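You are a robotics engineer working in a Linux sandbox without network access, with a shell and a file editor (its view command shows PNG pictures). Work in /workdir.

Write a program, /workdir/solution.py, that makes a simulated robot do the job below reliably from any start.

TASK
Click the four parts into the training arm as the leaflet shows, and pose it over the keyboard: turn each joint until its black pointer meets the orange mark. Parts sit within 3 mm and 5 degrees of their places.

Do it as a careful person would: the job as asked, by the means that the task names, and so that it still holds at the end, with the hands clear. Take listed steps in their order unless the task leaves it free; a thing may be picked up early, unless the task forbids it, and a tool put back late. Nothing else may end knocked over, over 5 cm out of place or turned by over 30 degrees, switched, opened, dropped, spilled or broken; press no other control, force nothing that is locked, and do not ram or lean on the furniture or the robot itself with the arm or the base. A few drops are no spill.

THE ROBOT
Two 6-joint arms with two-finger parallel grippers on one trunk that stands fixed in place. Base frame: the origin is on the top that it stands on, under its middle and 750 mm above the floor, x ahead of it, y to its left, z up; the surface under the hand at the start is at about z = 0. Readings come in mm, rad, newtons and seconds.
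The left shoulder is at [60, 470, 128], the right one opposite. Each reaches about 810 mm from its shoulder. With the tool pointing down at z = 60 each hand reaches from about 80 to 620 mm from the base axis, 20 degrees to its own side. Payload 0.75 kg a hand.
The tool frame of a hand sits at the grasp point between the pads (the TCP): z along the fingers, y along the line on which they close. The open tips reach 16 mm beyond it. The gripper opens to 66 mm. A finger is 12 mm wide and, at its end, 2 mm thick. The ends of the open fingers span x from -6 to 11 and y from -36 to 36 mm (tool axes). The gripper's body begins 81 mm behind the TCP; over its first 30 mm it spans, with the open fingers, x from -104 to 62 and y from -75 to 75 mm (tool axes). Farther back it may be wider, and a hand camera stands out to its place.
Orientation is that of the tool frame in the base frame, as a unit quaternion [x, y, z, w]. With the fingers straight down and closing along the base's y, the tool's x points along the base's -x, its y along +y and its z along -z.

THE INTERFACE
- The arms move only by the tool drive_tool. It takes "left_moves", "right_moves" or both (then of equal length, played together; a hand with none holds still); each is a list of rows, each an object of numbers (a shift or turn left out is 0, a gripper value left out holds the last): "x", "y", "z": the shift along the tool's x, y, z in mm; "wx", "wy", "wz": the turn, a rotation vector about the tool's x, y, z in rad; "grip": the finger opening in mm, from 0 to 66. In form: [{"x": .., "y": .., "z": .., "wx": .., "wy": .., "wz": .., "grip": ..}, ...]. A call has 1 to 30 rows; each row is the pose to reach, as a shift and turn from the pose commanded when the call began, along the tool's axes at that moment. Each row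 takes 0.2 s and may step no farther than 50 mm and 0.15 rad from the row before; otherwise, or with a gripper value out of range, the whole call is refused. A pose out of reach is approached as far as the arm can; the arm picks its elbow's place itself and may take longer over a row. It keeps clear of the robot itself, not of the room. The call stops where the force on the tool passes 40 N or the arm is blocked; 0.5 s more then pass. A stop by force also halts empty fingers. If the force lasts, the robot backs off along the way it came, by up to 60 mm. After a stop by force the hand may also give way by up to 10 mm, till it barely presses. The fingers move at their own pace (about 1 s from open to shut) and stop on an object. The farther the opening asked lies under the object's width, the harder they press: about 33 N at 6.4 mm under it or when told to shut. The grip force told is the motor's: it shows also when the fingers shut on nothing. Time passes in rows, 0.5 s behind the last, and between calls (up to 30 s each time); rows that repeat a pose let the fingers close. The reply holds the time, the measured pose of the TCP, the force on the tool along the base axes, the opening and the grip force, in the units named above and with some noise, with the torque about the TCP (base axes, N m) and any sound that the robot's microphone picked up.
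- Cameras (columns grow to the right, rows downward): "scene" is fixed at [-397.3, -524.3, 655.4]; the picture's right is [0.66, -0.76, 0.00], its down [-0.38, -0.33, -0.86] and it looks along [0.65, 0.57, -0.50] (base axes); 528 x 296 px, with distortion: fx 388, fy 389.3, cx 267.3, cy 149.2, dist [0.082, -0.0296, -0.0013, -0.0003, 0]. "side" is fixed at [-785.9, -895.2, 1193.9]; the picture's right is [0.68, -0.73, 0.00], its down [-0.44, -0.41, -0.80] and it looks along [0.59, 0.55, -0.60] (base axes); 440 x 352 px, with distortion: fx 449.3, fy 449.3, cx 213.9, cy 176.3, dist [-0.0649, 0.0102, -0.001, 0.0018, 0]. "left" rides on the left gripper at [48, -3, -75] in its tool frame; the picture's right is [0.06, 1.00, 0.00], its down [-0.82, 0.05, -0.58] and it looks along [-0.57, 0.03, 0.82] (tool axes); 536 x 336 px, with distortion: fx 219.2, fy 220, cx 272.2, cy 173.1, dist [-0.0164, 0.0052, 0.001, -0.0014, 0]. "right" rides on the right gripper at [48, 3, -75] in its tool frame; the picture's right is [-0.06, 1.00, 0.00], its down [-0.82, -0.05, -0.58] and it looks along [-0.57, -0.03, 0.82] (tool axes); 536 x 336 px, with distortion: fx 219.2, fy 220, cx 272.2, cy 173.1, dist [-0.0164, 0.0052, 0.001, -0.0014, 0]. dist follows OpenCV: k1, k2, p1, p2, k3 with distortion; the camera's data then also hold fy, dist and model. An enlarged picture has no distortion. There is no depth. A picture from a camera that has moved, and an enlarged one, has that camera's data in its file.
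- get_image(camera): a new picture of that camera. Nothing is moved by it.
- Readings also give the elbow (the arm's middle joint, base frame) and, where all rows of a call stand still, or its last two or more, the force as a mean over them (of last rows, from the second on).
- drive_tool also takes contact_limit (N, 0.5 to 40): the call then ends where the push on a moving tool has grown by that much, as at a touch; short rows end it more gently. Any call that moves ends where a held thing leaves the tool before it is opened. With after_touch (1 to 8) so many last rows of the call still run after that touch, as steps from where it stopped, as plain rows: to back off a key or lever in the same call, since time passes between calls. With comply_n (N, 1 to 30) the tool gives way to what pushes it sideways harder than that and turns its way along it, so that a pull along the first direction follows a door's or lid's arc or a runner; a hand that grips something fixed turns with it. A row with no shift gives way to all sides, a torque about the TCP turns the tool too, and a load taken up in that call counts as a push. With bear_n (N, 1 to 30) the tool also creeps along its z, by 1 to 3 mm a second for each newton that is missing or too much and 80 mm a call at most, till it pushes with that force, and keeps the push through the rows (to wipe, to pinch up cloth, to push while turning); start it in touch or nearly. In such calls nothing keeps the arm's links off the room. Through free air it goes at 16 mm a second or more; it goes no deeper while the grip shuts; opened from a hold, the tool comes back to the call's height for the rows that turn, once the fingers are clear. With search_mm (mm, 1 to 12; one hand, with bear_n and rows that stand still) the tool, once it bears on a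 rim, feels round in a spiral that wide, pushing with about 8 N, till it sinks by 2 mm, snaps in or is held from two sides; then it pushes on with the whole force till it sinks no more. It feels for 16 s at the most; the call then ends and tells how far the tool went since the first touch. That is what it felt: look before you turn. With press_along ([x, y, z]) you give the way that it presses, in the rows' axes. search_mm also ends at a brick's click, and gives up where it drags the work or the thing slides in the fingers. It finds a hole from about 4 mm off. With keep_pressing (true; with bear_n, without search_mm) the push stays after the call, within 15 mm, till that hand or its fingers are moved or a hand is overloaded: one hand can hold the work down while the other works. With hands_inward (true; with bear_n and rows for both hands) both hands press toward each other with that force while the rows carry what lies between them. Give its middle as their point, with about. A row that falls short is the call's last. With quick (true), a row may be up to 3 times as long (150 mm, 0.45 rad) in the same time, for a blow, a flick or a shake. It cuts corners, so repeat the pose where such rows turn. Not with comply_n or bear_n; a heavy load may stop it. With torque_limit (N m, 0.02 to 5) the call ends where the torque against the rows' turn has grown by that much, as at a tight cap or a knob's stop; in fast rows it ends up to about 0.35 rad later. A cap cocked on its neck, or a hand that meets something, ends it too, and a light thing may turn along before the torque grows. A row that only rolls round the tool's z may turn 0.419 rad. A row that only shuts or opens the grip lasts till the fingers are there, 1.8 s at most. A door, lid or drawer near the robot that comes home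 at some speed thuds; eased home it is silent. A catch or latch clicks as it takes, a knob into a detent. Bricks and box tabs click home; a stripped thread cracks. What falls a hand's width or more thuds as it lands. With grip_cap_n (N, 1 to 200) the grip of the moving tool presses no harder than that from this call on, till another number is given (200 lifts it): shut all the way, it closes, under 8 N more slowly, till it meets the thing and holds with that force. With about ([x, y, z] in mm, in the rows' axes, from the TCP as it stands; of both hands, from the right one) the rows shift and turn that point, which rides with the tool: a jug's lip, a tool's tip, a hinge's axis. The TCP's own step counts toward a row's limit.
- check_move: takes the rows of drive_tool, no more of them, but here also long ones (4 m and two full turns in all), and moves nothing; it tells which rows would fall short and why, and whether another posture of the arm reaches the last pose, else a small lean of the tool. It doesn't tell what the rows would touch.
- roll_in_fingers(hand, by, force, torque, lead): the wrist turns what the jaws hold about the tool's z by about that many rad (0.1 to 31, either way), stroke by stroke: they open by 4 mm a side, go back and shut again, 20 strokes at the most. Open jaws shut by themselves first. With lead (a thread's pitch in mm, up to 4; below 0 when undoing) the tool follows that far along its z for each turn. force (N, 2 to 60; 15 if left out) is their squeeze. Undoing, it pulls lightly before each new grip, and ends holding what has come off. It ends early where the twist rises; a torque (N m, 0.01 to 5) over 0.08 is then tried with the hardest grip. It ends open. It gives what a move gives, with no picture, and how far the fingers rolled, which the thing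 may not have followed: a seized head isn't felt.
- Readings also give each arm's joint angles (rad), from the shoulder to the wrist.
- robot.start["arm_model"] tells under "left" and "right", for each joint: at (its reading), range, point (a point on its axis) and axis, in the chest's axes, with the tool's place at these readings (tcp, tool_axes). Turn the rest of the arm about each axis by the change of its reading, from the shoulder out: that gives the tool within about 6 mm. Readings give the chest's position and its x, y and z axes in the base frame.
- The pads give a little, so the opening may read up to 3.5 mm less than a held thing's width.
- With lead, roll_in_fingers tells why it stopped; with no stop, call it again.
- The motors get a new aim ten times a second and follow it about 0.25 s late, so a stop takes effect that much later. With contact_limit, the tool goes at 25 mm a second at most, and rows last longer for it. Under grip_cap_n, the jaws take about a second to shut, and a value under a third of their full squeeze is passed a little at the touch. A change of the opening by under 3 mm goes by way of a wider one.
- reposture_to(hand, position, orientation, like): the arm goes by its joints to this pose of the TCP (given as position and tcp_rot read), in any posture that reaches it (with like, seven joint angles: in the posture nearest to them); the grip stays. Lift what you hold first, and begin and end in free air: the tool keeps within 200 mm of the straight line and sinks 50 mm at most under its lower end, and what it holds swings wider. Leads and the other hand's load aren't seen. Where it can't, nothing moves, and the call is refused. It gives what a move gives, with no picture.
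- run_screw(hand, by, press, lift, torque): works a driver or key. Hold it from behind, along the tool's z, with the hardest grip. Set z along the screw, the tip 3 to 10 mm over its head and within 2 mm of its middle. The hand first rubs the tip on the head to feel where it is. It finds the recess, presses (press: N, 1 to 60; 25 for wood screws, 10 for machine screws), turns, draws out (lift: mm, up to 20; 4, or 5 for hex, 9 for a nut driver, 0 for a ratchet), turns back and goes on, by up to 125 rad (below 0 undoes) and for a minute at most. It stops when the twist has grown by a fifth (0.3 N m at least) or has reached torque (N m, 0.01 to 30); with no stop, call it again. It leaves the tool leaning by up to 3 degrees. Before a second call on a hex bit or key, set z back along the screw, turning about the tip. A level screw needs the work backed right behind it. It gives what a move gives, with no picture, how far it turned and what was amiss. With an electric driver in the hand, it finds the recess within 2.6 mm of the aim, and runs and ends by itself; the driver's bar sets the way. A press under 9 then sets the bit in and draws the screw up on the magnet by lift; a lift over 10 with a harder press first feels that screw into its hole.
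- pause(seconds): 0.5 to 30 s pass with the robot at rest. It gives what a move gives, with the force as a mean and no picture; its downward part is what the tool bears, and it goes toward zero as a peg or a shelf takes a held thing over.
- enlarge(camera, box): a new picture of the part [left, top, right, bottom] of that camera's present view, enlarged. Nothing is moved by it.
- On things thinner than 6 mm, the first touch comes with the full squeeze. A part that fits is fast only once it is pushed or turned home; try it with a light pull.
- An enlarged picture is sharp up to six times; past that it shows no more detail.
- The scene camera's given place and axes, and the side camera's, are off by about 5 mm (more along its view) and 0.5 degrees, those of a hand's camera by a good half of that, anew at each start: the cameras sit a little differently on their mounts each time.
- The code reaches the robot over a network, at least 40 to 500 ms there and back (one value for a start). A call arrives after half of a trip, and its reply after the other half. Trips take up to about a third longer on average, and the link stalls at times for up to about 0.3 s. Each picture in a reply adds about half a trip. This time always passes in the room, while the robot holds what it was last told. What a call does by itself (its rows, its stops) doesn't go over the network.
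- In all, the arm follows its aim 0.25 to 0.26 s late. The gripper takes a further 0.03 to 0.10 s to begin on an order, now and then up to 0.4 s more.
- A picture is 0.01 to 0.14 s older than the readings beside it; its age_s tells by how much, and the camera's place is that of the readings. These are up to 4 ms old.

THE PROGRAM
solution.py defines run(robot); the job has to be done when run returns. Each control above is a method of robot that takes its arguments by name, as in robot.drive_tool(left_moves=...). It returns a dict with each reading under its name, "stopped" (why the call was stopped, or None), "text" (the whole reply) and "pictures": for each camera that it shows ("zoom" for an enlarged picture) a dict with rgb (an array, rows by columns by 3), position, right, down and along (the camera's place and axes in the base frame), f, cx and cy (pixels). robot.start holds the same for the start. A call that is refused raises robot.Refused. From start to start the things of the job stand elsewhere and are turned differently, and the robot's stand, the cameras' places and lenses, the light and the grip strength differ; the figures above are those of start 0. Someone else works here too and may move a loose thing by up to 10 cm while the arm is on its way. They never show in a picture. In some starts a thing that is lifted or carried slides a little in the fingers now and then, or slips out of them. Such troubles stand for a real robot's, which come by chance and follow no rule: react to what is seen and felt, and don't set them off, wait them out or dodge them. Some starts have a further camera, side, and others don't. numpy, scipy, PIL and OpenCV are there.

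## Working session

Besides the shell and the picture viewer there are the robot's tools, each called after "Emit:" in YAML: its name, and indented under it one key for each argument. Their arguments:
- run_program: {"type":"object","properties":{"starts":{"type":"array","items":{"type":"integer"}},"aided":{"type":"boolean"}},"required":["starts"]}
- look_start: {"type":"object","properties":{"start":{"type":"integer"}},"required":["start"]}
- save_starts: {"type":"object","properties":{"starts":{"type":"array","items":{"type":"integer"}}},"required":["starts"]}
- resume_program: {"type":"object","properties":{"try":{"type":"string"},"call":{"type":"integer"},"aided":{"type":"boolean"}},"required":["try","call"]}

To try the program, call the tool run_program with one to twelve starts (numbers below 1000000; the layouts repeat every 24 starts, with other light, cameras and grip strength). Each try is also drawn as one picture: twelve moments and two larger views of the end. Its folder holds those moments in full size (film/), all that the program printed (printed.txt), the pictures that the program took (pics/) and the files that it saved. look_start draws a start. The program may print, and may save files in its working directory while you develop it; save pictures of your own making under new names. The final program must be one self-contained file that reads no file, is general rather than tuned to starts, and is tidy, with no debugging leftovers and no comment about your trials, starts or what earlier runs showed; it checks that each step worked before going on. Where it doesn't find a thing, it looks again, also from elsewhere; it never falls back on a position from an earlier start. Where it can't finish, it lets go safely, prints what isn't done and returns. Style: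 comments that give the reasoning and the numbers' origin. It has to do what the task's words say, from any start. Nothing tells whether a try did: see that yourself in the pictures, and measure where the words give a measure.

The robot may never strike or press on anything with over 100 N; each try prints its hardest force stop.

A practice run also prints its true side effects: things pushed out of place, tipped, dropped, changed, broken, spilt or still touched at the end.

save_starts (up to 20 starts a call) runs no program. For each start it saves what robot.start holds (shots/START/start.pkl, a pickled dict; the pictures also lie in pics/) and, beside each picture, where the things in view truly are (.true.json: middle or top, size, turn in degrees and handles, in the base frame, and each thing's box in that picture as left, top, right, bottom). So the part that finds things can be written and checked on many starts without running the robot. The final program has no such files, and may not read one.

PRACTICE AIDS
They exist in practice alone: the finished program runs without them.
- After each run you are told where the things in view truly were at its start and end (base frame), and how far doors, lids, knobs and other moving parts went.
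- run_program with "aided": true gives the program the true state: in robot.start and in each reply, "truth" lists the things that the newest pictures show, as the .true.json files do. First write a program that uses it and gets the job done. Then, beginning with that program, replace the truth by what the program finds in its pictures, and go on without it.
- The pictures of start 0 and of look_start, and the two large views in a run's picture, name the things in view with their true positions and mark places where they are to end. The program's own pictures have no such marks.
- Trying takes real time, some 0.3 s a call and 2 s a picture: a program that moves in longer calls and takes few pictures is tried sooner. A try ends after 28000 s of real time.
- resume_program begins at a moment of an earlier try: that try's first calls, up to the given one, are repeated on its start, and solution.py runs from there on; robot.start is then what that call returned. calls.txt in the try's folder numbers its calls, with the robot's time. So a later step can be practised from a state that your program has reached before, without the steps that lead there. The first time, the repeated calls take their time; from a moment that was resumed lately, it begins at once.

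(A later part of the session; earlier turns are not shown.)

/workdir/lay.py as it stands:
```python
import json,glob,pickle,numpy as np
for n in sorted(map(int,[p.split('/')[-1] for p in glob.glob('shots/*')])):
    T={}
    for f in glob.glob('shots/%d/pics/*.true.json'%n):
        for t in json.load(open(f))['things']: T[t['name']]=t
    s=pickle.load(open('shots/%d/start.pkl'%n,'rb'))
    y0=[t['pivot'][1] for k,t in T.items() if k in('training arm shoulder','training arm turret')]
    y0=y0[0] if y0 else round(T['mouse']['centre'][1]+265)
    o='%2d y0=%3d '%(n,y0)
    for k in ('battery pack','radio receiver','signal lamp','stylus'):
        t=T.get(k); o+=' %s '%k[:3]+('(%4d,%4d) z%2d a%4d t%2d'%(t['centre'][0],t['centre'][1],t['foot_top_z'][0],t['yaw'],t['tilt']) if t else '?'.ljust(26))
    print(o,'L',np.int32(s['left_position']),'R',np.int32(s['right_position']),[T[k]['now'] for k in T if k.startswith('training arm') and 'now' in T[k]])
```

```bash
cd /workdir && cat src/60_bench.py
```

```text
# ---------------------------------------------------------------------------------------------
# The bench: finding out where everything is, with the left hand's camera.
# ---------------------------------------------------------------------------------------------

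# What a calibration solves for, and how far each may be off: the height (mm) and lean (rad) of the
# arm's root, five joints' offsets, the camera on its mount, the plate's x, y and heading (degrees).
CALIBRATION = np.r_[3, .006, .006, [.035] * 5, [3] * 3, [.004] * 3, 300, 300, 30]
# The share of a part's outline that has to show. The black battery mirrors the desk and shows as
# little as .45; an outline laid 8 mm or more beside a part finds under .3.
FOUND = .36
ARM_NAMES = ("turret", "upper link", "fore link", "end piece")


def viewpoint(point, distance, azimuth, tilt, upside_down):
    """The tool's pose for seeing a point 14 degrees off the tool's z, clear of the fingertips."""
    tool = pointing(point, azimuth + 180, 14 + tilt) if upside_down else pointing(point, azimuth, 14 - tilt)
    return tool @ shift(*-apply(shift(48, 0, -75) @ turn("y", -14), (0, 0, distance)))


class Bench:
    def __init__(self, robot):
        self.hand, self.other = Hand(robot, "left"), Hand(robot, "right")
        self.parts = kit()
        self.plate = self.angles = self.marks = self.rack = None
        self.end = None         # the end piece's pose, as last seen from close by
        self.overview = []

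    def seat(self, part):
        return (self.end if part.on_end else self.plate) @ part.seat

    def placed(self):
        """The parts that aren't in the hand, each with its pose."""
        return [(part, self.seat(part) if part.seated else part.pose) for part in self.parts
                if part is not self.hand.part and (part.seated or not part.lost)]

    def things(self):
        """Shapes and pose of all that has been seen, by name."""
        things = {part.name: (part.shapes, pose) for part, pose in self.placed()}
        things.update(zip(ARM_NAMES, zip(LINKS, link_frames(self.plate, self.angles)[:3] + (self.end,))))
        things["plate"] = PLATE_BODY, self.plate
        if self.rack is not None:
            things["rack"] = RACK, self.rack
        return things

    def solids(self, but=None, clutter=False):
        """What the arm keeps clear of. The clutter is a layer over the desk as high as a loose part
        may stand, for one can be moved at any time; at first it covers the folded training arm."""
        solids = self.other.bulk()
        if self.angles is None:
            solids += furniture_solids(shift(170, 160)) + furniture_solids(shift(170, 260))
        else:
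            solids += furniture_solids(self.plate) + training_arm_solids(self.plate, self.angles)
            for name, (shapes, pose) in self.things().items():
                if name not in ARM_NAMES + ("plate", but):
                    solids += solids_of(name, shapes, pose)
        if clutter:
            height = 270 if self.angles is None else 110 if self.rack is None else 55
            solids.append(Solid("clutter", np.eye(4), (30, -200, 0), (430, 380, height)))
        return solids

    def go(self, goal, grip=None):
        if not self.hand.go(goal, self.solids(clutter=True), grip):
            raise Stuck("there is no free way for the hand")

    def look(self, point, distance, zoom, tilt, unlike=(), azimuths=range(0, 360, 15)):
        """A picture of a point, at about this tilt from straight down, with nothing in the way and
        from another side than the pictures `unlike`."""
        hand, solids = self.hand, self.solids(clutter=True)
        options = list(product((distance, 1.25 * distance), azimuths, tilt + np.array([0, -10, 10, -20]), (0, 1)))
        poses = np.array([viewpoint(point, *option) for option in options])
        far, _, tilts, _ = np.array(options).T
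        eyes = (poses @ hand.mount)[:, :3, 3]
        cost = far / distance * 6 + np.abs(tilts - tilt) / 8
        cost += norm((inverse(poses, hand.shoulder) - hand.joints) * JOINT_REACH, axis=1) / 500
        for picture in unlike:
            before = picture.camera[:3, 3] - point
            cost += 8 * ramp((eyes - point) @ before / far / norm(before), .5, 1) ** 2
        round_it = point + lathe((12, 0))[::9]
        rays = round_it + np.linspace(.05, .9, 30)[:, None, None, None] * (eyes[:, None] - round_it)
        blocked = [(solid.distance(rays) < 0).any(axis=0) for solid in solids[:-1] if solid.distance(point) > 0
                   and solid.name != "desk"]
        cost += 12 * np.any(blocked, axis=0).mean(axis=1)
        able = hand.room(poses, solids, 66) > 22
        for k in np.flatnonzero(able)[np.argsort(cost[able])][:6]:
            if hand.go(poses[k], solids, 66):
                return hand.picture(point, zoom)
        raise Stuck("the camera can't get a view")

    def refine(self, pictures, name, shapes, pose, pivot, spread, reaches=(16, 8, 4, 2, 2)):
        """A thing's pose fitted to the pictures, and the share of its outline that was found.
        `spread` is how far it may be off, in mm and degrees about the frame `pivot`."""
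        others = [(unsought(others), at) for other, (others, at) in self.things().items() if other != name]

        def moved(x):
            return pivot @ screw(x) @ inv(pivot) @ pose

        x, share = fit(lambda x: [(picture, picture.facing([(shapes, moved(x))] + others)) for picture in pictures],
                       np.zeros(6), np.r_[spread[:3], np.radians(spread[3:])], reaches)
        return moved(x), share

    # ----- the robot's own errors, and the training arm -----

    def adopt(self, x):
        """Take over the numbers of a calibration, and the training arm's angles if they follow."""
        hand = self.hand
        hand.shoulder = hand.told_shoulder @ screw([0, 0, x[0], x[1], x[2], 0])
        hand.offsets, hand.mount = np.r_[0, x[3:8]], hand.told_mount @ screw(x[8:14])
        self.plate = shift(*x[14:16]) @ turn("z", x[16])
        if len(x) > 17:
            self.set_angles(x[17:])

    def set_angles(self, angles):
        self.angles, self.end = np.array(angles, float), link_frames(self.plate, angles)[3]

    def calibrate(self, pictures, x):
        """The hand's readings are off by up to 25 mm, nearly all of it from steady offsets of the
        joints. The plate and the hand's own fingers, seen from many sides, give these."""
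        pictures = [copy(picture) for picture in pictures]
        for picture in pictures:
            picture.riders = [(finger_shapes(picture.opening, "black"), np.eye(4))]

        def scene(x):
            self.adopt(x)
            things = [(PLATE, self.plate)] + (list(self.things().values()) if len(x) > 17 else [])
            return [(picture, picture.facing(things)) for picture in pictures]

        x, share = fit(scene, x, np.r_[CALIBRATION, [5] * 4][:len(x)], (16, 8, 4, 2, 2), np.r_[np.zeros(14), x[14:]])
        self.adopt(x)
        return x, share

    def find_plate(self):
        """From high above the training arm: pictures of its white plate, and a first calibration."""
        corners = PLATE[0].points
        pictures, sightings, aim = [], [], np.array([200, 200, PLATE_TOP])
        free = np.eye(17)[np.r_[:8, 14:17]]     # the sightings are too rough to tell about the camera's mount

        def misses(x):
            self.adopt(x @ free)
            return np.concatenate([(picture.project(apply(inv(picture.camera) @ self.plate, corners)) - pixels).ravel() / 3
                                   for picture, pixels in sightings] + [x[:8] / CALIBRATION[:8]])

        for _ in range(12):
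            pictures.append(self.look(aim, 420, 1.3, 30, pictures[-4:]))
            cells, white, count = desk_map(pictures[-1:], [], PLATE_TOP, lambda rgb: likeness(rgb, "white"))
            white = ramp(white / np.percentile(white[count > 0], 99), .3, .55)
            plate, merit = find_slab(cells, (white - .4) * count * (cells[..., 1] > -50), (75, 75), range(-30, 31, 3))
            # The white links hide part of the plate; under .3 of merit they have misled the search.
            if merit > .3 and (not sightings or norm(apply(plate, (0, 0, PLATE_TOP)) - aim) < 90):
                aim = apply(plate, (0, 0, PLATE_TOP))
                sightings.append((pictures[-1], pictures[-1].project(apply(inv(pictures[-1].camera) @ plate, corners))))
            if len(sightings) >= 2 and len(pictures) >= 4:
                x = least_squares(misses, np.r_[np.zeros(8), aim[:2], 0], x_scale=free @ CALIBRATION, loss="soft_l1").x
                x, share = self.calibrate(pictures, x @ free)
                if share > .65:         # .8 when it is right; a fit that has caught on wrong edges gives .5
                    return pictures, x
                self.adopt(np.zeros(17))
        raise Stuck("the training arm's plate isn't to be seen")

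    def rough_angles(self, pictures):
        """To 7.5 degrees, the angles at which balls round the purple bodies take in the most purple
        pixels for their size: first without the end piece, then with it for the best 300."""
        balls = [(0, (0, 0, 34), 36), (1, (0, 0, 0), 28), (2, (0, 0, 0), 28), (3, (0, 0, 0), 28),
                 (3, (54, 0, 0), 19), (3, (84, 0, 0), 19)]

        def ranked(options, balls):
            links = np.array([link_frames(self.plate, angles) for angles in options])
            merit = np.zeros(len(options))
            for picture in pictures:
                pixels = 5 * np.argwhere(likeness(picture.rgb[::5, ::5], "purple") > .5)[:, ::-1]
                rays = np.c_[(pixels - picture.centre) / picture.f, np.ones(len(pixels))]
                rays /= norm(rays, axis=1, keepdims=True)
                taken = False
                for link, point, radius in balls:
                    at = apply(inv(picture.camera), links[:, link, :3] @ np.r_[point, 1])
                    squared = np.sum(at ** 2, axis=1)
                    taken = taken | (squared[:, None] - (at @ rays.T) ** 2 < radius ** 2)
                    merit -= .2 * np.pi * (radius * picture.f / 5) ** 2 / squared / (len(rays) + 30)
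                merit += taken.sum(axis=1) / (len(rays) + 30)
            return [options[k] for k in np.argsort(-merit)]

        steps = [np.arange(low, high + 1, 7.5) for low, high in SCALES]
        options = ranked(list(product(*steps[:3], [0])), balls[:4])[:300]
        return ranked([angles[:3] + (wrist,) for angles in options for wrist in steps[3]], balls)[0]

    def fit_angles(self, pictures, angles):
        """The training arm's angles from a guess; True if the pictures bear them out."""
        def scene(angles):
            self.set_angles(angles)
            things = [(shapes if name in ARM_NAMES[1:] else unsought(shapes), pose)
                      for name, (shapes, pose) in self.things().items()]
            return [(picture, picture.facing(things)) for picture in pictures]

        before = self.angles, self.end
        angles, share = fit(scene, angles, [4] * 4, (24, 16, 8, 4, 2, 2))
        self.set_angles(angles)
        if share < .45:         # the dials hide a third of the purple outline; a wrong pose finds under .4
            self.angles, self.end = before
        return share >= .45

    def read_mark(self, joint, pictures):
        """The angle at which a joint's pointer would lie on the middle of the orange mark, or None.
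        The pointer is on the link's back end; a drum has a dial on each face."""
        degrees = np.arange(SCALES[joint][0] - 12, SCALES[joint][1] + 12.1)
        links = [link_frames(self.plate, np.where(np.arange(4) == joint, d, self.angles))[joint] for d in degrees]
        pointer = list(product((-18, -20.5), (-16.2, 16.2), [0]) if joint else product((-41, -43.5), [0], [PLATE_TOP + .2]))
        points = np.array([apply(link, pointer) for link in links])
        orange = shown = 0
        for picture in pictures:
            eye = apply(inv(links[0]), picture.camera[:3, 3])
            square_on = (eye[1 if joint else 2] / norm(eye)) ** 4
            like, shows = picture.colour_at(points, "orange", self.things().values())
            orange, shown = orange + square_on * like.sum(axis=1), shown + square_on * shows.sum(axis=1)
        orange /= np.maximum(shown, .3)
        orange = np.maximum(orange - .3, 0) * (np.abs(degrees - degrees[orange.argmax()]) < 20)
        if np.count_nonzero(orange) < 9:
            return None
        mark = orange @ degrees / orange.sum()
        return 15. * round(mark / 15) if abs(mark - 15 * round(mark / 15)) < 3.5 else mark       # on a tick

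    def dial_view(self, joint, unlike):
        """A close picture of a joint's dial."""
        link = link_frames(self.plate, self.angles)[joint]
        if joint == 0:
            return self.look(apply(link, (-25, 0, PLATE_TOP)), 260, 2, 40, unlike)
        sides = [self.angles[0] + side + off for side in (-90, 90) for off in range(-45, 46, 15)]
        return self.look(link[:3, 3], 210, 2.2, 55, unlike, sides)

    def get_bearings(self):
        """Calibrate, get the right arm out of the way, and read the training arm's angles and marks."""
        hand, other = self.hand, self.other
        hand.line(shift(z=max(320 - hand.pose[2, 3], 0)) @ hand.pose, grip=66)
        pictures, x = self.find_plate()
        most = len(pictures) + 4
        while not self.fit_angles(pictures, self.rough_angles(pictures)):
            if len(pictures) == most:
                raise Stuck("the training arm's pose can't be made out")
            pictures.append(self.look(apply(self.plate, (0, 0, 100)), 380, 1.3, 40, pictures))
            x, _ = self.calibrate(pictures, x)
        x, _ = self.calibrate(pictures, np.r_[x, self.angles])
        if other.pose[1, 3] > -300:     # it isn't calibrated, so it gets 15 mm more room
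            room = furniture_solids(self.plate) + training_arm_solids(self.plate, self.angles) + hand.bulk()
            if not other.go(pointing((170, -400, 300), 0), room + self.solids(clutter=True)[-1:], spare=15):
                raise Stuck("the right arm can't get out of the way")
        close = []
        for tilt in (25, 45, 30, 50):
            close.append(self.look(apply(self.plate, (-10, 0, PLATE_TOP)), 290, 2, tilt, close))
        x, _ = self.calibrate(pictures + close, x)
        for attempt in range(3):
            close += [self.dial_view(joint, close[-1:]) for joint in range(4)]
            x, share = self.calibrate(pictures + close, x)
            self.marks = [self.read_mark(joint, close) for joint in range(4)]
            if share > .7 and None not in self.marks:
                self.marks = np.array(self.marks)
                return
        raise Stuck("the training arm's pose or its marks can't be made out")

    def see_arm(self):
        """Measure the training arm's angles anew; search for them if they aren't near the last ones."""
        pictures, middle = [], apply(link_frames(self.plate, self.angles)[2], (100, 0, 0))
        for attempt in range(3):
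            for tilt in (50, 40):
                pictures.append(self.look(middle, 270, 1.6, tilt, pictures))
            if self.fit_angles(pictures, self.angles) or self.fit_angles(pictures, self.rough_angles(pictures)):
                return
        raise Stuck("the training arm's pose can't be made out")

    # ----- the rack and the loose parts -----

    def hiders(self, but=None):
        return [([Shape(block(-solid.half - 2, solid.half + 2))], solid.pose) for solid in self.solids(but)
                if solid.name not in ("desk", "rack", "plate")]

    def survey(self):
        """Pictures of all the free desk round the plate, and from them the rack's pose."""
        earlier, self.overview = self.overview, []
        for k, (x, y) in enumerate(((150, 90), (150, -100), (130, -260), (-50, -270), (-70, -130), (-40, 110))):
            self.overview.append(self.look(apply(self.plate, (x, y, 0)), 380, 1.5, 25, self.overview[-1:] + earlier[k:k + 1]))
        cells, grey, count = desk_map(self.overview, self.hiders(), 17, lambda rgb: likeness(rgb, "plain"))
        rack, merit = find_slab(cells, (grey - .5) * (count > 0), (125, 35), range(-90, 90, 3))
        if merit < .25:
            raise Stuck("the rack isn't to be seen")
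        tube = [(100, 0, z) for z in range(45, 80, 5)]
        rack = max((rack, rack @ turn("z", 180)), key=lambda pose: sum(
            picture.colour_at(apply(pose, tube), "plain")[0].sum() +
            3 * picture.colour_at(apply(pose @ shift(z=25), tube), "yellow")[0].sum() for picture in self.overview))
        self.rack = self.refine(self.overview, "rack", RACK, rack, rack, (4, 4, .1, .1, .1, 3), (8, 4, 2))[0]

    def likely_places(self, part):
        """Spots of the survey that stand out from their surroundings as the part would, best first."""
        places, hiders = [], self.hiders(part.name)
        for height in {round(apply(rest, part.middle)[2] / 15) * 15 + 5 for rest in part.rests}:
            cells, signs, count = desk_map(self.overview, hiders, height, part.signs)
            seen = np.float32(count > 0)
            near, round_it = (cv2.GaussianBlur(signs * seen, (0, 0), mm / CELL) /
                              (cv2.GaussianBlur(seen, (0, 0), mm / CELL) + .15) for mm in (8, 25))
            merit = (near - round_it) * np.minimum(count, 2) / 2
            peaks = (merit == cv2.dilate(merit, np.ones((15, 15)))) & (merit > .03)
            places += zip(merit[peaks], cells[peaks])
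        places = [place for _, place in sorted(places, key=lambda pair: -pair[0])]
        return [place for k, place in enumerate(places) if all(norm((place - p)[:2]) > 30 for p in places[:k])][:4]

    def fit_part(self, part, pictures, pose, spread):
        """Like refine; an outline doesn't count unless the part's bright colour is where it belongs."""
        pose, share = self.refine(pictures, part.name, part.shapes, pose, shift(*apply(pose, part.middle)), spread)
        bright = [shape.points.mean(axis=0) + (x, 0, 0) for shape in part.shapes if shape.colour == part.colour
                  for x in (-5, 0, 5)]
        seen = max(picture.colour_at(apply(pose, bright), part.colour)[0].max() for picture in pictures)
        return pose, share if seen > .4 else share / 2

    def identify(self, part, place):
        """Look for the part at a place from close by; True if it is there."""
        pictures = []
        for tilt in (35, 50):
            pictures.append(self.look(place, 180, 2.6, tilt, pictures))
        # It may stand on the desk, in a pocket of the rack or on it, in a socket of the plate or on it.
        shifts = np.array(list(product(np.arange(-30, 31, 1.5), np.arange(-30, 31, 1.5), (0, 7, 14, 17, 26))))
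        under = shifts + place * [1, 1, 0] - [0, 0, 1]
        bases = [solid for solid in self.solids() if solid.name in ("desk", "rack", "plate")]
        shifts = shifts[np.any([solid.distance(under) < 0 for solid in bases], axis=0)]
        fits = []
        for rest in part.rests:
            poses = [shift(*place[:2]) @ turn("z", yaw) @ rest for yaw in range(0, 360, 12)]
            tilt = 1 if rest[2, 2] > .9 else 4
            pose = match(pictures, part.shapes, poses, part.middle, shifts)
            fits.append(self.fit_part(part, pictures, pose, (4, 4, 2, tilt, tilt, 8)) + (tilt,))
        pose, share, tilt = max(fits, key=lambda found: found[1])
        if share < FOUND:
            return False
        # A low view shows the foot, whose turn counts for the lamp; three starts cover a quarter turn.
        pictures.append(self.look(apply(pose, part.middle), 150, 3.5, 60, pictures))
        pose, share = max((self.fit_part(part, pictures, pose @ turn("z", spin), (2, 2, 2, tilt, tilt, 10))
                           for spin in (0, 30, -30)), key=lambda pair: pair[1])
        if share > FOUND:
            part.pose, part.lost = pose, False
        return share > FOUND

    def find(self, part):
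        """Look for a lost part where it last was, or under that; then survey anew and follow the hints."""
        if part.pose is not None:
            place, standing = apply(part.pose, part.middle), apply(part.rests[0], part.middle)
            if self.identify(part, np.r_[place[:2], min(place[2], standing[2] + PLATE_TOP)]):
                return
        for attempt in range(3):
            if attempt or part.pose is not None or not self.overview:
                self.survey()
            if any(self.identify(part, place) for place in self.likely_places(part)):
                return
        raise Stuck("the %s isn't to be found" % part.name)
```

```bash
cd /workdir && cat src/70_job.py src/90_run.py
```

```text
# ---------------------------------------------------------------------------------------------
# The job.
# ---------------------------------------------------------------------------------------------

SPARE = 12.             # mm by which the fingers open wider than what they take
ON_MARK = np.array([1.5, 1.5, 2, 2])    # degrees; a mark is some 20 wide, and the short links' angles are seen to 1

# Grips on the end piece, in its frame, with the width there. Across the fork on the wrist's axis,
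# the hand leads the first three joints. It turns the wrist from the side, by top and bottom.
AXIS_GRIPS = [(turn("y", lean) @ turn("z", flip) @ shift(-TIP[0]), 42.)
              for lean in range(0, 360, 10) for flip in (0, 180)]
SIDE_GRIPS = [(shift(x) @ turn("z", side * slant) @ turn("x", side * 90) @ turn("z", flip), width)
              for x, width in ((68, 21.), (34, 24.)) for side in (1, -1) for slant in (-30, -15, 0, 15, 22, 30, 40)
              for flip in (0, 180)]


def lean_of(tools):
    """Degrees between the fingers and straight down."""
    return np.degrees(np.arccos(np.clip(-tools[..., 2, 2], -1, 1)))


class Job(Bench):

    # ----- joints -----

    def grip_cost(self, grip, width, way):
        """How tight it gets for the hand if it comes in to this grip and leads the arm this way."""
        tools = [link_frames(self.plate, angles)[3] @ grip for angles in way]
        room = self.hand.room([tool @ shift(z=-back) for tool in tools[::len(tools) - 1] for back in (25, 50)] + tools,
                              furniture_solids(self.plate)[:1], width + SPARE).min()
        now = self.angles, self.end
        for k in (0, len(way) // 2, -1):
            if room > 1:
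                self.set_angles(way[k])
                room = min(room, self.hand.room([tools[k] @ shift(z=-back) for back in (0, 25, 50)], self.solids(),
                                                width + SPARE).min())
        self.angles, self.end = now
        return 10 / room + lean_of(np.array(tools)).mean() / 40 if room > 1 else np.inf

    def swing(self, grips, goal):
        """Take hold of the end piece and lead it till the arm has these angles."""
        hand = self.hand
        way = np.linspace(self.angles, goal, int(np.abs(goal - self.angles).max() / 4) + 2)
        costs = [self.grip_cost(grip, width, way) + 10 / (20 + grip[0, 3]) * 20 for grip, width in grips]
        if min(costs) == np.inf:
            raise Stuck("there is no room to take hold of the training arm")
        grip, width = grips[np.argmin(costs)]
        tool = self.end @ grip
        self.go(tool @ shift(z=-50), width + SPARE)
        hand.settle(tool @ shift(z=-40))
        try:
            hand.settle(tool)
            hand.fingers(0)
            if abs(hand.opening - width + 1.5) > 3:
                raise Stuck("the fingers missed the training arm")
            # Along the closing fingers the arm has given way to the hand; across them it hasn't.
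            off = unscrew(inv(tool) @ hand.pose) * [1, 0, 1, 0, 1, 0]
            tools = [link_frames(self.plate, angles)[3] @ grip @ screw(off) for angles in way[1:]]
            hand.drive(inverse(tools, hand.shoulder))
            self.set_angles(goal)
            hand.settle(tools[-1], .8, 3, 6)
        finally:
            hand.fingers(width + SPARE)
            hand.line(hand.pose @ shift(z=-55), 10)

    def turn_to_mark(self, last):
        """Bring the joints up to this one to their marks."""
        trouble, due = "the %s doesn't come to its mark" % JOINTS[last], np.arange(4) <= last
        for _ in range(6):
            wrong = due & (np.abs(self.angles - self.marks) > ON_MARK)
            if not wrong.any():
                return
            goal = np.where(due, self.marks, self.angles)
            if wrong[:3].any():
                goal[3] = self.angles[3]
                if last == 1:       # the elbow gives way as the shoulder leans, or the wrist would meet the desk
                    goal[2] = np.clip(self.angles[1] + self.angles[2] - goal[1], *SCALES[2])
            try:
                self.swing(AXIS_GRIPS if wrong[:3].any() else SIDE_GRIPS, goal)
            except Stuck as mishap:
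                trouble = str(mishap)
            self.see_arm()
        raise Stuck(trouble)

    # ----- choosing grasps -----

    def grasp_costs(self, part, pose, spare=SPARE, most_lean=65):
        """What each of the part's grasps costs where it lies like this: little if the hand stands
        upright with room round it. The hand comes straight down, so the fingers close level."""
        tools, solids = pose @ part.grasps, self.solids(part.name)
        able = (lean_of(tools) < most_lean) & (np.abs(tools[:, 2, 1]) < .2)
        room = np.zeros(len(tools))
        for width in set(part.widths[able]):
            these = able & (part.widths == width)
            room[these] = np.min([self.hand.room(shift(z=z) @ tools[these], solids, width + spare)
                                  for z in (0, 15, 35, 60, 90)], axis=0)
        return np.where(room > 1.5, 6 / np.maximum(room, 1) + (lean_of(tools) / 35) ** 2, np.inf)

    def seat_costs(self, part):
        """For each turn that leaves the part the same, what each grasp costs at its seat. At the end
        piece the camera has to be on the side of the tip, or the fork and the drum hide the socket."""
        costs = []
        for spin in part.turns:
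            cost = self.grasp_costs(part, self.seat(part) @ spin, 8, part.most_lean)
            costs.append(cost + 4 * (1 - (part.seat @ spin @ part.grasps)[:, 0, 0]) * part.on_end)
        return np.array(costs)

    def free_spot(self, part):
        """A place on the desk that the hand can reach from the most sides."""
        spots = [apply(self.plate, (x, y, 0)) for x in range(-100, 221, 30) for y in range(-240, 200, 30)]
        spots = [spot for spot in spots if norm(spot[:2] - self.hand.shoulder[:2, 3]) > 230]    # or the arm is cramped
        solids = self.solids(part.name)
        return max(spots, key=lambda spot: np.clip(self.hand.room(
            [pointing(spot + [0, 0, 32], yaw, lean) for yaw in range(0, 360, 45) for lean in (-45, 0, 45)],
            [solid for solid in solids if solid.name != "desk"], 40), 0, 50).sum())

    def plan(self, part):
        """The grasp to take now, and the pose in which to set the part down for a new grasp; None
        for that if it can go straight to its seat."""
        here, onward = self.grasp_costs(part, part.pose) + part.doubts, self.seat_costs(part).min(axis=0)
        if (here + onward).min() < 9:
            return np.argmin(here + onward), None
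        spot = self.free_spot(part)
        rests = [rest for rest in part.rests[:2] if apply(rest, part.points)[:, 2].min() < 1]
        if abs(part.pose[2, 2]) < .2:       # on its side, a round part may have rolled to any turn
            rests.append(part.resting(frame(part.pose[:3, :3])))
        stages = [shift(*spot) @ turn("z", yaw) @ rest for rest in rests for yaw in range(0, 360, 30)]
        costs = np.array([self.grasp_costs(part, stage) for stage in stages])
        direct = onward
        for _ in range(3):      # each round allows one more setting down, at a cost of 4
            via = costs + 4 + (costs + onward).min(axis=1, keepdims=True)
            onward = np.minimum(direct, via.min(axis=0))
        k = np.argmin(here + onward)
        if here[k] + onward[k] == np.inf:
            raise Stuck("there is no room to take the %s" % part.name)
        return k, None if onward[k] == direct[k] else stages[np.argmin(via[:, k])]

    # ----- carrying -----

    def over(self, tool, opening=None):
        """The lowest pose straight over this one at which the hand and its load are out of the
        clutter and of whatever they reach into here."""
        solids, joints = self.solids(clutter=True), inverse(tool, self.hand.shoulder)
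        solids = solids[-1:] + [solid for solid in solids if self.hand.gaps(joints, [solid], opening)[0] < 1]
        poses = [shift(z=z) @ tool for z in range(35, 100, 10)]
        return poses[np.argmax(np.minimum(self.hand.room(poses, solids, opening), 8))]

    def rise(self):
        self.hand.line(self.over(self.hand.pose), 6)

    def pick(self, part, k):
        """Take the part with its grasp k; False if it isn't where it was seen any more."""
        hand, opening = self.hand, part.widths[k] + SPARE
        above = self.over(part.pose @ part.grasps[k], opening)
        self.go(above, opening)
        hand.settle(above, 3, tries=2)
        middle = apply(part.pose, part.middle)
        pose, share = self.refine([hand.picture(middle, 2.5)], part.name, part.shapes, part.pose, shift(*middle),
                                  (3, 3, .3, .3, .3, 1))
        if share < FOUND or norm(apply(pose, part.middle) - middle) > 5:
            return False
        tool = pose @ part.grasps[k]
        hand.settle(shift(z=22) @ tool, 2, 6, 3)
        for height in (10, 0):
            hand.lower(TIP, apply(tool, TIP) + [0, 0, height], 1.)
        hand.fingers(0)
        if abs(hand.opening - part.widths[k] + 1.3) > 2.5:
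            hand.fingers(opening)
            self.rise()
            return False
        hold = inv(hand.pose) @ pose
        hand.part, hand.hold = part, shift(y=-(hold @ part.grasps[k])[1, 3]) @ hold     # the fingers centre it
        hand.width, part.pose = hand.opening, pose
        self.rise()
        self.check_hold()
        return True

    def check_hold(self):
        """See how the part sits in the fingers. One picture tells depth poorly, so that is kept
        unless the part fits much better after a slide or a swing between the pads."""
        hand = self.hand
        if hand.opening < hand.width - 4:
            raise Stuck("the %s has slipped out of the fingers" % hand.part.name)
        picture = hand.picture(apply(hand.pose @ hand.hold, hand.part.middle), 2.5)
        picture.riders = picture.riders[:1]
        (kept, share), (slid, better) = (
            self.refine([picture], hand.part.name, hand.part.shapes, hand.pose @ hand.hold, hand.pose @ shift(z=10), spread)
            for spread in ((1, 1, .3, 1, 1, 1), (5, 1, 5, 1, 8, 1)))
        hand.hold = inv(hand.pose) @ (slid if better > share + .1 else kept)

    def release(self):
        hand = self.hand
        hand.part.pose, hand.part = hand.pose @ hand.hold, None
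        hand.fingers(hand.width + 10)
        self.rise()

    def put(self, pose):
        """Set the held part down."""
        hand, part = self.hand, self.hand.part
        self.go(self.over(pose @ inv(hand.hold)))
        self.check_hold()
        hand.settle(shift(z=15) @ pose @ inv(hand.hold), 2, 6)
        lowest = part.skin[np.argmin(apply(hand.pose @ hand.hold, part.skin)[:, 2])]
        floor = apply(pose, part.skin)[:, 2].min()
        hand.lower(apply(hand.hold, lowest), np.r_[apply(pose, lowest)[:2], floor], 1., 2)
        self.release()

    # ----- clicking in -----

    def press_in(self, part, spin):
        """Into a socket of the plate, which stands fast: the hand may feel for it and push."""
        hand = self.hand
        seat = self.seat(part) @ spin
        self.go(self.over(shift(z=part.depth) @ seat @ inv(hand.hold)))
        for _ in range(3):
            self.check_hold()
            hand.settle(shift(z=part.depth + 12) @ seat @ inv(hand.hold), 2, 6)
            hand.lower(hand.hold[:3, 3], seat[:3, 3] + [0, 0, part.depth + 1.5], .8, 2)
            snaps = hand.snaps
            hand.drive([hand.joints] * 3, bear_n=15, search_mm=5, press_along=(-hand.pose[2, :3]).tolist())
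            part.clicked = hand.snaps > snaps
            if part.clicked:
                return self.release()
            self.rise()
        raise Stuck("the %s doesn't click in" % part.name)

    def see_end(self, pictures, spread):
        self.end, share = self.refine(pictures, "end piece", END_PIECE, self.end, self.end @ shift(60), spread,
                                      (24, 16, 8, 4, 2, 2))
        if share < .5:
            raise Stuck("the end piece can't be made out")

    def watch_end(self):
        """The end piece gives way to a touch: see where it is now."""
        self.see_end([self.hand.picture(apply(self.end, (66, 0, END_TOP)), 2.5)], (.3, 1, 3, .3, .6, .6))

    def drop_in(self, part, spin):
        """Into a socket of the end piece. A push would move the arm, so the part is aimed by sight
        and let go once it has entered."""
        hand, pictures = self.hand, []
        above = self.seat(part) @ shift(z=part.depth + 35) @ spin @ inv(hand.hold)
        aside = shift(*self.end[:3, :3] @ (-30, -8, 15)) @ above        # a second view tells the height
        if hand.go(aside, self.solids(clutter=True)):
            pictures.append(hand.picture(apply(self.end, (66, 0, END_TOP)), 2.5))
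        self.go(above)
        pictures.append(hand.picture(apply(self.end, (66, 0, END_TOP)), 2.5))
        self.see_end(pictures, (3, 3, 3, .3, 1.7, .6))
        self.check_hold()
        for _ in range(4):
            mouth = self.seat(part) @ shift(z=part.depth) @ spin
            hand.settle(mouth @ shift(z=14) @ inv(hand.hold), 2, 6)
            for height, within in ((7, 1.), (3, .6), (1, .4)):
                hand.lower(hand.hold[:3, 3], apply(self.seat(part), (0, 0, part.depth + height)), within, 1.)
                self.watch_end()
            for height in (-1.5,) if part.depth < 20 else (-4, -12, -30, -52):
                hand.lower(hand.hold[:3, 3], apply(self.seat(part), (0, 0, part.depth + height)), 1., 1.)
                self.watch_end()
            miss = apply(inv(self.seat(part) @ shift(z=part.depth)), apply(hand.pose, hand.hold[:3, 3]))
            log("   miss", np.round(miss, 2).tolist())
            if np.abs(miss[:2]).max() < .6 or miss[2] < -4:
                return self.release()
            self.rise()
            self.check_hold()
        raise Stuck("the %s doesn't find its socket" % part.name)

    def inspect(self, part):
        """From two sides: how far the part stands proud of its seat, or None if it isn't in it.
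        If it is caught askew at the socket, part.pose says how; if it is gone, where it may be."""
        pictures, part.seated = [], True
        for tilt in (55, 45):
            pictures.append(self.look(apply(self.seat(part), (0, 0, part.depth + 5)), 170, 2.4, tilt, pictures))
        if part.on_end:
            self.see_end(pictures, (3, 3, 4, .3, 2, .6))
        seat, part.seated = self.seat(part), False
        mouth = seat @ shift(z=part.depth)
        poses = [mouth @ turn("z", towards) @ turn("y", tilt) @ turn("z", -towards)
                 for tilt in (0, 12, 25, 40) for towards in range(0, 360, 30 if tilt else 360)]
        shifts = np.array(list(product(np.arange(-9, 10, 1.5), np.arange(-9, 10, 1.5), np.linspace(-part.depth, 0, 11))))
        pose, share = self.fit_part(part, pictures, seat, (1.5, 1.5, 3, 2, 2, 1))
        if share < .6:
            askew = match(pictures, part.shapes, poses, part.middle, shifts)
            pose, share = max((pose, share), self.fit_part(part, pictures, askew, (2, 2, 3, 5, 5, 1)), key=lambda pair: pair[1])
        off = inv(seat) @ pose
        part.seated = share > .5 and norm(off[:2, 3]) < 1.5 and off[2, 2] > np.cos(np.radians(4)) and off[2, 3] < part.depth / 2
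        part.pose, part.lost = pose, share <= .5
        return off[2, 3] if part.seated else None

    def press_home(self, part, proud):
        """With the shut fingertips on its top, a millimetre at a time till it snaps."""
        hand, snaps = self.hand, self.hand.snaps
        top = apply(self.seat(part), part.top)
        tool = pointing(top, heading(self.end) + 180) @ shift(*-TIP)
        self.go(shift(z=proud + 35) @ tool, 0)
        self.watch_end()
        top = apply(self.seat(part), part.top)
        hand.settle(shift(z=proud + 14) @ tool, 2, 6)
        for height in np.r_[proud + 6, np.arange(proud + 1, -5, -1)]:
            hand.lower(TIP, top + [0, 0, height], 1., 1.)
            if hand.snaps > snaps:
                part.clicked = True
                break
        self.rise()

    def bring(self, part):
        """Take the part from where it lies, and into its socket or to a better lie."""
        if part.lost:
            self.find(part)
        k, stage = self.plan(part)
        spin = part.turns[np.argmin(self.seat_costs(part)[:, k])]
        part.seated = part.clicked = False
        try:
            if not self.pick(part, k):
                part.lost = True
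            elif stage is not None:
                self.put(stage)
                part.lost = True
            else:
                (self.drop_in if part.on_end else self.press_in)(part, spin)
        except Stuck:
            alike = Rotation.from_matrix(part.grasps[:, :3, :3] @ part.grasps[k, :3, :3].T).magnitude() < np.radians(22)
            part.doubts[alike] += 1
            raise

    def free_hand(self):
        """After a mishap: put back what is still held, and get the hand up into free air."""
        hand = self.hand
        hand.note(hand.robot.pause(seconds=.5))
        if hand.part:
            hand.part.lost = True
            if hand.opening > hand.width - 4:
                self.rise()
                return self.put(hand.part.pose)
            hand.part.pose, hand.part = hand.pose @ hand.hold, None
        self.rise()

    def click_in(self, part):
        """Whatever happens to the part on the way, go on from where it then is."""
        trouble = "the %s doesn't get to its seat" % part.name
        for _ in range(12):
            try:
                at_seat = apart(self.seat(part), part.pose)[0] < part.depth + 25
                proud = self.inspect(part) if at_seat else None
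                if proud is not None and part.clicked and proud < 2:
                    return
                if proud is not None and part.on_end:
                    self.press_home(part, proud)
                else:
                    self.bring(part)
            except Stuck as mishap:
                trouble = str(mishap)
                self.free_hand()
        raise Stuck(trouble)


def run(robot):
    job = Job(robot)
    radio, battery, lamp, stylus = job.parts
    steps = [("finding the training arm and its marks", job.get_bearings),
             ("finding the parts", lambda: [job.find(part) for part in (stylus, lamp, radio, battery)])]
    steps += [("clicking in the " + part.name, lambda part=part: job.click_in(part)) for part in (radio, battery)]
    steps += [("turning the " + name, lambda joint=joint: job.turn_to_mark(joint)) for joint, name in enumerate(JOINTS)]
    for part in (lamp, stylus):
        steps += [("clicking in the " + part.name, lambda part=part: job.click_in(part)),
                  ("bringing the pointers back to their marks", lambda: (job.see_arm(), job.turn_to_mark(3)))]
    for k, (_, step) in enumerate(steps):
        try:
            step()
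        except Stuck as trouble:
            print("Not done: %s (%s)." % ("; ".join(name for name, _ in steps[k:]), trouble))
            with suppress(Stuck):
                job.free_hand()
            return
    print("Done.")
```

```bash
cd /workdir && cat dev.py odd.sh lg.sh last.sh oj.py; python3 lay.py | head -40
```

```text
import pickle,time,os
from PIL import Image
np.set_printoptions(precision=1,suppress=True,linewidth=170)
TRUTH={}
LOG=open('log.txt','w')
def log(*a):
    LOG.write(" ".join(map(str,a))+"\n"); LOG.flush()
def draw(P,things,sc=1):
    im=cv2.resize(np.uint8(P.rgb),None,fx=sc,fy=sc,interpolation=cv2.INTER_CUBIC)
    for shapes,pose in things:
        for s in shapes:
            if not s.colour: continue
            X,out=P.outline(s,pose)
            if not len(X): continue
            ok=P.visible(apply(pose,X),things,s); px=P.project(apply(pose,X))[ok]
            for u in px: cv2.circle(im,tuple(int(k) for k in np.round(((u+.5)*sc-.5)*16)),11,(0,255,255),-1,cv2.LINE_AA,4)
    return im
NFIT=[0]; NCALL=[0]; NOW=[0]
_fit=fit
def fit(scene,start,spread,reaches=(12,6,3,2),centre=None):
    import sys
    x,sh=_fit(scene,start,spread,reaches,centre); NFIT[0]+=1
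    f=sys._getframe(1); who=f.f_code.co_name
    while who in('refine','fit_part','<genexpr>','<listcomp>','<lambda>'): f=f.f_back; who=f.f_code.co_name
    V=scene(x)[-4:]
    Image.fromarray(np.hstack([np.pad(draw(p,t),((0,336-p.rgb.shape[0]),(0,0),(0,0))) for p,t in V])).save('f%03d_%s.jpg'%(NFIT[0],who),quality=88)
    y=np.array(x)
    if len(y)==6: y[3:]=np.degrees(y[3:])
    log('  f%03d %s %.2f'%(NFIT[0],who,sh),np.round(y[14:] if len(y)>14 else y,2).tolist(),[p.number for p,_ in V])
    return x,sh
_pi=Picture.__init__; NPIC=[0]; PICS=[]
def _p(self,shot,hand):
    _pi(self,shot,hand); NPIC[0]+=1; self.number=NPIC[0]
    if KEEP: pickle.dump(dict(shot=shot,read=hand.read,opening=hand.opening,shoulder=hand.shoulder,told=hand.told_shoulder,offsets=hand.offsets,mount=hand.mount,hold=hand.hold),open('p%03d.pkl'%self.number,'wb'))
Picture.__init__=_p; KEEP=True
class Spy:
    def __init__(s,robot): s.r=robot; s.start=robot.start; s.Refused=robot.Refused; s.take(robot.start)
    def take(s,r):
        for t in r.get('truth') or []: TRUTH[t['name']]=t
        NOW[0]=r.get('time_s',NOW[0])
        for l in r.get('text','').split('\n'):
            if 'heard' in l: log('   ** t%.1f'%NOW[0],l)
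        if r.get('stopped'): log('   ** t%.1f stopped'%NOW[0],r['stopped'])
    def __getattr__(s,k):
        def call(**a):
            NCALL[0]+=1; r=getattr(s.r,k)(**a); s.take(r); return r
        return call
def tr(*names):
    return ' '.join('%s %s%s'%(t['name'].split()[-1],t['centre'] if 'now' not in t else '',[t[k] for k in ('yaw','tilt','now') if k in t]) for t in TRUTH.values() if any(n in t['name'] for n in names))
def show(v):
    if isinstance(v,Part): return v.name.split()[0]
    if isinstance(v,np.ndarray) and v.shape==(4,4): return '%s y%.1f t%.1f'%(v[:3,3],heading(v),np.degrees(np.arccos(np.clip(v[2,2],-1,1))))
    if isinstance(v,(np.ndarray,)): return str(v) if v.size<8 else '..'
    if isinstance(v,(list,tuple)): return '('+', '.join(map(show,v))+')' if len(v)<5 else '..'
    if isinstance(v,(float,np.floating)): return '%.2f'%v
    return str(v) if isinstance(v,(int,str,bool,np.bool_,np.integer,type(None))) else '.'
def trace(cls,name,after=None):
    f=getattr(cls,name)
    def g(self,*a,**k):
        c0=NCALL[0]
        try: r=f(self,*a,**k)
        except Stuck as e:
            log('%s%s c%d-%d t%.0f STUCK %s'%(name,show(a),c0,NCALL[0],NOW[0],e)); raise
        log('%s%s c%d-%d t%.0f ->'%(name,show(a),c0,NCALL[0],NOW[0]),show(r),after(self,*a) if after else '')
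        return r
    setattr(cls,name,g)
trace(Bench,'get_bearings',lambda b:'%s %s marks %s | %s'%(show(b.plate),b.angles,b.marks,tr('training')))
trace(Bench,'rough_angles'); trace(Bench,'read_mark'); trace(Bench,'likely_places')
trace(Bench,'see_arm',lambda b:'%s | %s'%(b.angles,tr('training')))
trace(Bench,'survey',lambda b:show(b.rack))
trace(Bench,'identify',lambda b,p,_:'%s | %s'%(show(p.pose),tr(p.name)))
_fs=find_slab
def find_slab(*a):
    r=_fs(*a); log('  slab',show(r)); return r
for n in ('swing','plan','free_spot','pick','put','press_in','drop_in','inspect','free_hand','press_home','click_in','release'):
    trace(Job,n,lambda b,*a:'hand %s g%.1f'%(show(b.hand.pose),b.hand.opening))
trace(Job,'check_hold',lambda b:show(b.hand.hold))

def state(b):
    h=b.hand
    return dict(cal=(h.shoulder,h.offsets,h.mount),b={k:getattr(b,k) for k in ('plate','angles','marks','rack','end')},parts=[{k:getattr(p,k) for k in ('pose','lost','seated','clicked')} for p in b.parts])
def checkpoint(cls,name):
    f=getattr(cls,name)
    def g(self,*a,**k):
        if not self.hand.part and self.marks is not None: pickle.dump(state(self),open('state%d.pkl'%NCALL[0],'wb'))
        return f(self,*a,**k)
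    setattr(cls,name,g)
for n in ('bring','turn_to_mark','press_home','inspect','see_arm'): checkpoint(Job,n)
def restore(robot,run,call):
    import glob
    d=pickle.load(open(glob.glob('/workdir/runs/%s/state%d.pkl'%(run,call))[0],'rb')); NCALL[0]=call
    robot=Spy(robot); s0=pickle.load(open('/workdir/shots/%d/start.pkl'%int(run.split('start')[1]),'rb')) if 'arm_model' not in robot.start else None
    if s0: robot.start=dict(robot.start,arm_model=s0['arm_model'])
    if 'left_position' not in robot.start: robot.start=dict(robot.start,**{k:v for k,v in robot.pause(seconds=.5).items() if k.startswith(('left','right','chest'))})
    b=Job(robot); b.hand.shoulder,b.hand.offsets,b.hand.mount=d['cal']; b.__dict__.update(d['b'])
    for p,v in zip(b.parts,d['parts']): p.__dict__.update(v)
    return b
_run=run
def run(robot):
    t0=time.time(); global print
    _print=print; print=log
    try: _run(Spy(robot))
    finally: print=_print; log('real %.0f s'%(time.time()-t0),tr('training','radio','battery','lamp','stylus'))
_drive=Hand.drive
def _d(self,joints,grip=None,**o):
    q0=self.joints; r=_drive(self,joints,grip,**o); goal=forward(np.array(joints)[-1],self.shoulder)[0][0]; mm,deg=apart(self.pose,goal)
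    if not o and (mm>20 or deg>4): log('   !! c%d short %.0f mm %.1f deg; q0'%(NCALL[0],mm,deg),np.round(q0,2).tolist(),'goal',np.round(np.array(joints)[-1],2).tolist(),'now',np.round(self.joints,2).tolist(),r['text'].split('time_s')[0][:300].replace('\n',' '))
    return r
Hand.drive=_d
#!/bin/bash
for r in /workdir/runs/$1*; do echo "== $(basename $r) snaps $(grep -c 'heard: snap' $r/log.txt) $(grep -h '^Done\|^Not done' $r/log.txt | cut -c1-40) $(tail -1 $r/log.txt | cut -c1-11) swings $(grep -c ^swing $r/log.txt) surveys $(grep -c ^survey $r/log.txt)"
grep -h '!!\|STUCK\|stopped\|-> False\|thud\|^put\|inspect.*None' $r/log.txt | grep -v "it sank and bears" | sed 's/ hand \[.*//' | cut -c1-${2:-150} | head -${3:-12}; done
#!/bin/bash
# lg.sh run [from-pattern]: compact log
sed -n "/${2:-.}/,\$p" /workdir/runs/$1/log.txt | grep -v "f... \(identify\|check_hold\|see_end\)\|^read_mark\|^release\|^click_in" | sed 's/ hand \[.*//; s/leaflet \[[^]]*\]\[[^]]*\]//; s/ stopped stopped in row.*//' | cut -c1-${3:-140}
#!/bin/bash
ls -d /workdir/runs/* | tail -${1:-1} | head -1
"offline job from a checkpoint"
from vl import *
def job(run,call,at=None):
    run='/workdir/runs/'+run
    d=ld(run+'/state%d.pkl'%call); p=ld(run+'/p001.pkl')
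    b=Job.__new__(Job); b.parts=kit(); b.overview=[]; b.__dict__.update(d['b'])
    for q,v in zip(b.parts,d['parts']): q.__dict__.update(v)
    h=b.hand=Hand.__new__(Hand); h.shoulder,h.offsets,h.mount=d['cal']; h.told_shoulder=p['told']; h.read=p['read']; h.opening=66; h.part=h.hold=None; h.rng=np.random.default_rng(0); h.foot=[Solid("foot", shift(60,470)@turn("x",90), (-r, 0, -r), (r, top, r), drum=True) for r, top in ((122, 97), (68, 198))]
    o=b.other=Hand.__new__(Hand); o.shoulder=o.told_shoulder=shift(60,-470,128); o.offsets=np.zeros(6); o.read=pointing((170,-400,300),0)
    return b
def pics(b,run,ns):
    P=[]; h=FH(b.hand.mount); h.told_shoulder=b.hand.told_shoulder
    for n in ns:
        d=ld('/workdir/runs/%s/p%03d.pkl'%(run,n)); h.shoulder,h.offsets,h.mount,h.opening=d['shoulder'],d['offsets'],d['mount'],d['opening']
        h.joints=inverse(d['read'],h.told_shoulder)[0]+h.offsets
        p=Picture(d['shot'],h); p.raw=d['shot']['rgb']; p.hold=d['hold']; P.append(p)
    return P
import re,json
def surveyed(run,k=0):
    "bench as after the k-th survey, and the true places in the calibrated frame"
    L=open('/workdir/runs/%s/log.txt'%run).read(); num=lambda s:np.array(re.findall(r'-?\d+\.?\d*',s),float)
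    g=re.search(r'get_bearings\(\).*None (\[.*?\]) y(\S+) t0.0 (\[.*?\])',L)
    n=int(re.findall(r'f\d+ survey .* (\d+)\]\n',L)[k]); r=re.findall(r'survey\(\).*None (\[.*?\]) y(\S+)',L)[k]
    p=ld('/workdir/runs/%s/p%03d.pkl'%(run,n))
    b=Job.__new__(Job); b.parts=kit(); b.plate=shift(*num(g[1]))@turn('z',float(g[2])); b.set_angles(num(g[3])); b.rack=shift(*num(r[0]))@turn('z',float(r[1]))
    h=b.hand=Hand.__new__(Hand); h.shoulder,h.offsets,h.mount=p['shoulder'],p['offsets'],p['mount']; h.told_shoulder=p['told']; h.read=p['read']; h.opening=66; h.part=h.hold=None
    o=b.other=Hand.__new__(Hand); o.shoulder=o.told_shoulder=shift(60,-470,128); o.offsets=np.zeros(6); o.read=pointing((170,-400,300),0)
    b.overview=pics(b,run,range(n-5,n+1)); T={}
    for f in glob.glob('/workdir/shots/%d/pics/*.true.json'%{4:28}.get(int(run.split('start')[1])%24,int(run.split('start')[1])%24)):
        for t in json.load(open(f))['things']: T[t['name']]=np.array(t['centre'])
    y0=min((160,210,260),key=lambda y:abs(y-b.plate[1,3]))
    return b,{k:apply(b.plate,v-[170,y0,0]) for k,v in T.items()}
 0 y0=210  bat ( 152, -51) z 0 a  -7 t 0 rad ( 282, 144) z 0 a 177 t 0 sig ( 366,  90) z 0 a  40 t 0 sty ( 307,  53) z20 a   2 t 0 L [320 319 270] R [350 -41 215] [45.0, -45.0, 0.0]
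 1 y0=260  bat (  85,  19) z 0 a  80 t 0 rad ( 311, 175) z 0 a 167 t 0 sig ( 261, 154) z 0 a-104 t 0 sty ( 306,  90) z20 a   1 t 0 L [269 378 322] R [ 394 -471  202] [45.0, 2.5, -36.9]
 2 y0=210  bat ( 109, -31) z 0 a 110 t 0 rad ( 359, 228) z 0 a -42 t 0 sig ( 347, 166) z 0 a  80 t 0 sty ( 330,  55) z20 a   0 t 0 L [273 369 326] R [286 -15 216] [-45.0, 45.0, 0.0]
 3 y0=160  bat ( 154,  -9) z 7 a   2 t 0 rad ( 321, 142) z 0 a  67 t 0 sig ( 203,-105) z 0 a-101 t 0 sty ( 336,  -2) z20 a   2 t 0 L [283 212 311] R [347 -55 215] [0.0, 45.0, -45.0]
 5 y0=210  bat ( 158,  72) z 7 a  -5 t 0 rad ( 198, -23) z 0 a 128 t 0 sig ( 389, -41) z 0 a 128 t 0 sty ( 340,  57) z20 a  -5 t 0 L [389 288 247] R [344 -77 216] [45.0, 0.0, -45.0]
 6 y0=210  bat ( 114, -48) z 0 a -50 t 0 rad ( 386,  34) z 0 a-119 t 0 sig ( 335, 118) z 0 a-100 t 0 sty ( 320,  43) z20 a  -1 t 0 L [335 299 275] R [347 -67 215] [45.0, 0.0, -45.0]
 7 y0=260  bat (  92,  23) z 0 a -26 t 0 rad ( 348, 179) z 0 a -24 t 0 sig ( 385,  72) z 0 a -36 t 0 sty ( 330, 105) z20 a   0 t 0 L [372 370 260] R [ 395 -471  253] [45.0, 2.5, -38.4]
 8 y0=160  bat ( 119, -82) z 0 a-171 t 0 rad ( 378, 101) z 0 a-152 t 0 sig ( 283,  99) z 0 a 115 t 0 sty ( 305,  28) z20 a   2 t 0 L [327 261 265] R [285 -33 238] [45.0, 0.0, -45.0, 90.0]
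 9 y0=260  bat (  57, 116) z 0 a -76 t 0 rad ( 293, 245) z 0 a-126 t 0 sig ( 350, 245) z 0 a  -1 t 0 sty ( 334, 122) z20 a  -2 t 0 L [360 390 312] R [ 394 -472  201] [45.0, 2.5, -39.2]
10 y0=210  bat (  67, -70) z 0 a 112 t 0 rad ( 303, 183) z 0 a  33 t 0 sig ( 383,  19) z 0 a 159 t 0 sty ( 297,  51) z20 a   4 t 0 L [311 280 338] R [347 -67 215] [0.0, 45.0, -45.0]
11 y0=210  bat ( 145,  52) z 7 a   2 t 0 rad ( 204, -57) z 0 a 159 t 0 sig ( 288, 222) z 0 a  69 t 0 sty ( 327,  58) z20 a   2 t 0 L [322 365 291] R [304 -27 243] [-45.0, 45.0, 0.0]
12 y0=210  bat ( 112, -49) z 0 a -81 t 0 rad ( 388,  10) z 0 a  36 t 0 sig ( 371, 241) z 0 a -49 t 0 sty ( 330,  55) z20 a   0 t 0 L [316 310 324] R [351 -33 215] [45.0, 0.0, -45.0]
14 y0=210  bat ( 107, -43) z 0 a  -4 t90 rad ( 318, 191) z 0 a  45 t 0 sig ( 389,  38) z 0 a-140 t 0 sty ( 320,  37) z20 a   0 t 0 L [313 277 281] R [350 -39 215] [0.0, 45.0, -45.0]
15 y0=160  bat ( 113,-106) z 0 a  -2 t 0 rad ( 205,  52) z 0 a 166 t 0 sig ( 373, 150) z 0 a 106 t 0 sty ( 344,  -1) z20 a  -1 t 0 L [331 256 280] R [338 -97 216] [45.0, 0.0, -45.0]
16 y0=210  bat ( 110, -82) z 0 a  80 t 0 rad ( 390, 144) z 0 a 119 t 0 sig ( 347,  11) z 0 a  63 t 0 sty ( 318,  68) z20 a   0 t 0 L [290 202 309] R [351 -52 216] [0.0, 45.0, -45.0]
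17 y0=210  bat (  41,  96) z 0 a  20 t 0 rad ( 331, 199) z 0 a  22 t 0 sig ( 354, 132) z 0 a 154 t 0 sty ( 330,  55) z20 a   0 t 0 L [272 317 325] R [ 394 -471  202] [45.0, 0.0, -45.0]
18 y0=210  bat ( 193, -55) z 0 a -13 t 0 rad ( 304, 138) z 0 a-110 t 0 sig ( 375, 115) z 0 a-177 t 0 sty ( 296,  51) z20 a   2 t 0 L [310 280 337] R [286 -13 215] [0.0, 45.0, -45.0]
19 y0=210  bat (  99, -36) z 0 a -34 t 0 rad ( 295, 136) z 0 a 123 t 0 sig ( 340, 147) z 0 a 169 t 0 sty ( 315,  57) z20 a  -1 t 0 L [376 438 243] R [286 -13 215] [-45.0, 0.0]
20 y0=160  bat ( 177,  22) z 7 a  -2 t 0 rad ( 300, 123) z 0 a   7 t 0 sig ( 206,-100) z 0 a  55 t 0 sty ( 359,  15) z20 a  -2 t 0 L [339 245 260] R [ 333 -110  216] [45.0, 0.0, -45.0]
21 y0=210  bat ( 195, -35) z 0 a -91 t 0 rad ( 222,  52) z 7 a  12 t 0 sig ( 272,   4) z-4 a   5 t91 sty ( 328,  74) z20 a  12 t 0 L [318 271 303] R [350 -40 215] [0.0, 45.0, -45.0]
22 y0=260  bat ( 146,  -7) z 0 a-103 t 0 rad ( 288, 229) z 0 a   5 t 0 sig ( 270,  60) z 0 a  17 t 0 sty ( 330, 105) z20 a   0 t 0 L [290 444 276] R [ 396 -470  268] [-37.5, 45.0, 2.5]
23 y0=160  bat ( 146,  -7) z 7 a  -2 t 0 rad ( 274, 111) z 0 a  95 t 0 sig ( 387, 116) z 0 a-177 t 0 sty ( 328, -12) z20 a  -2 t 0 L [356 298 257] R [352 -31 215] [-45.0, 45.0, 0.0]
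28 y0=210  bat ( 191, -65) z 0 a-166 t 0 rad ( 386, 176) z 0 a-140 t 0 sig ( 279, 171) z 0 a -91 t 0 sty ( 326,  38) z20 a  -4 t 0 L [270 229 331] R [350 -37 215] [0.0, 45.0, -45.0]
```

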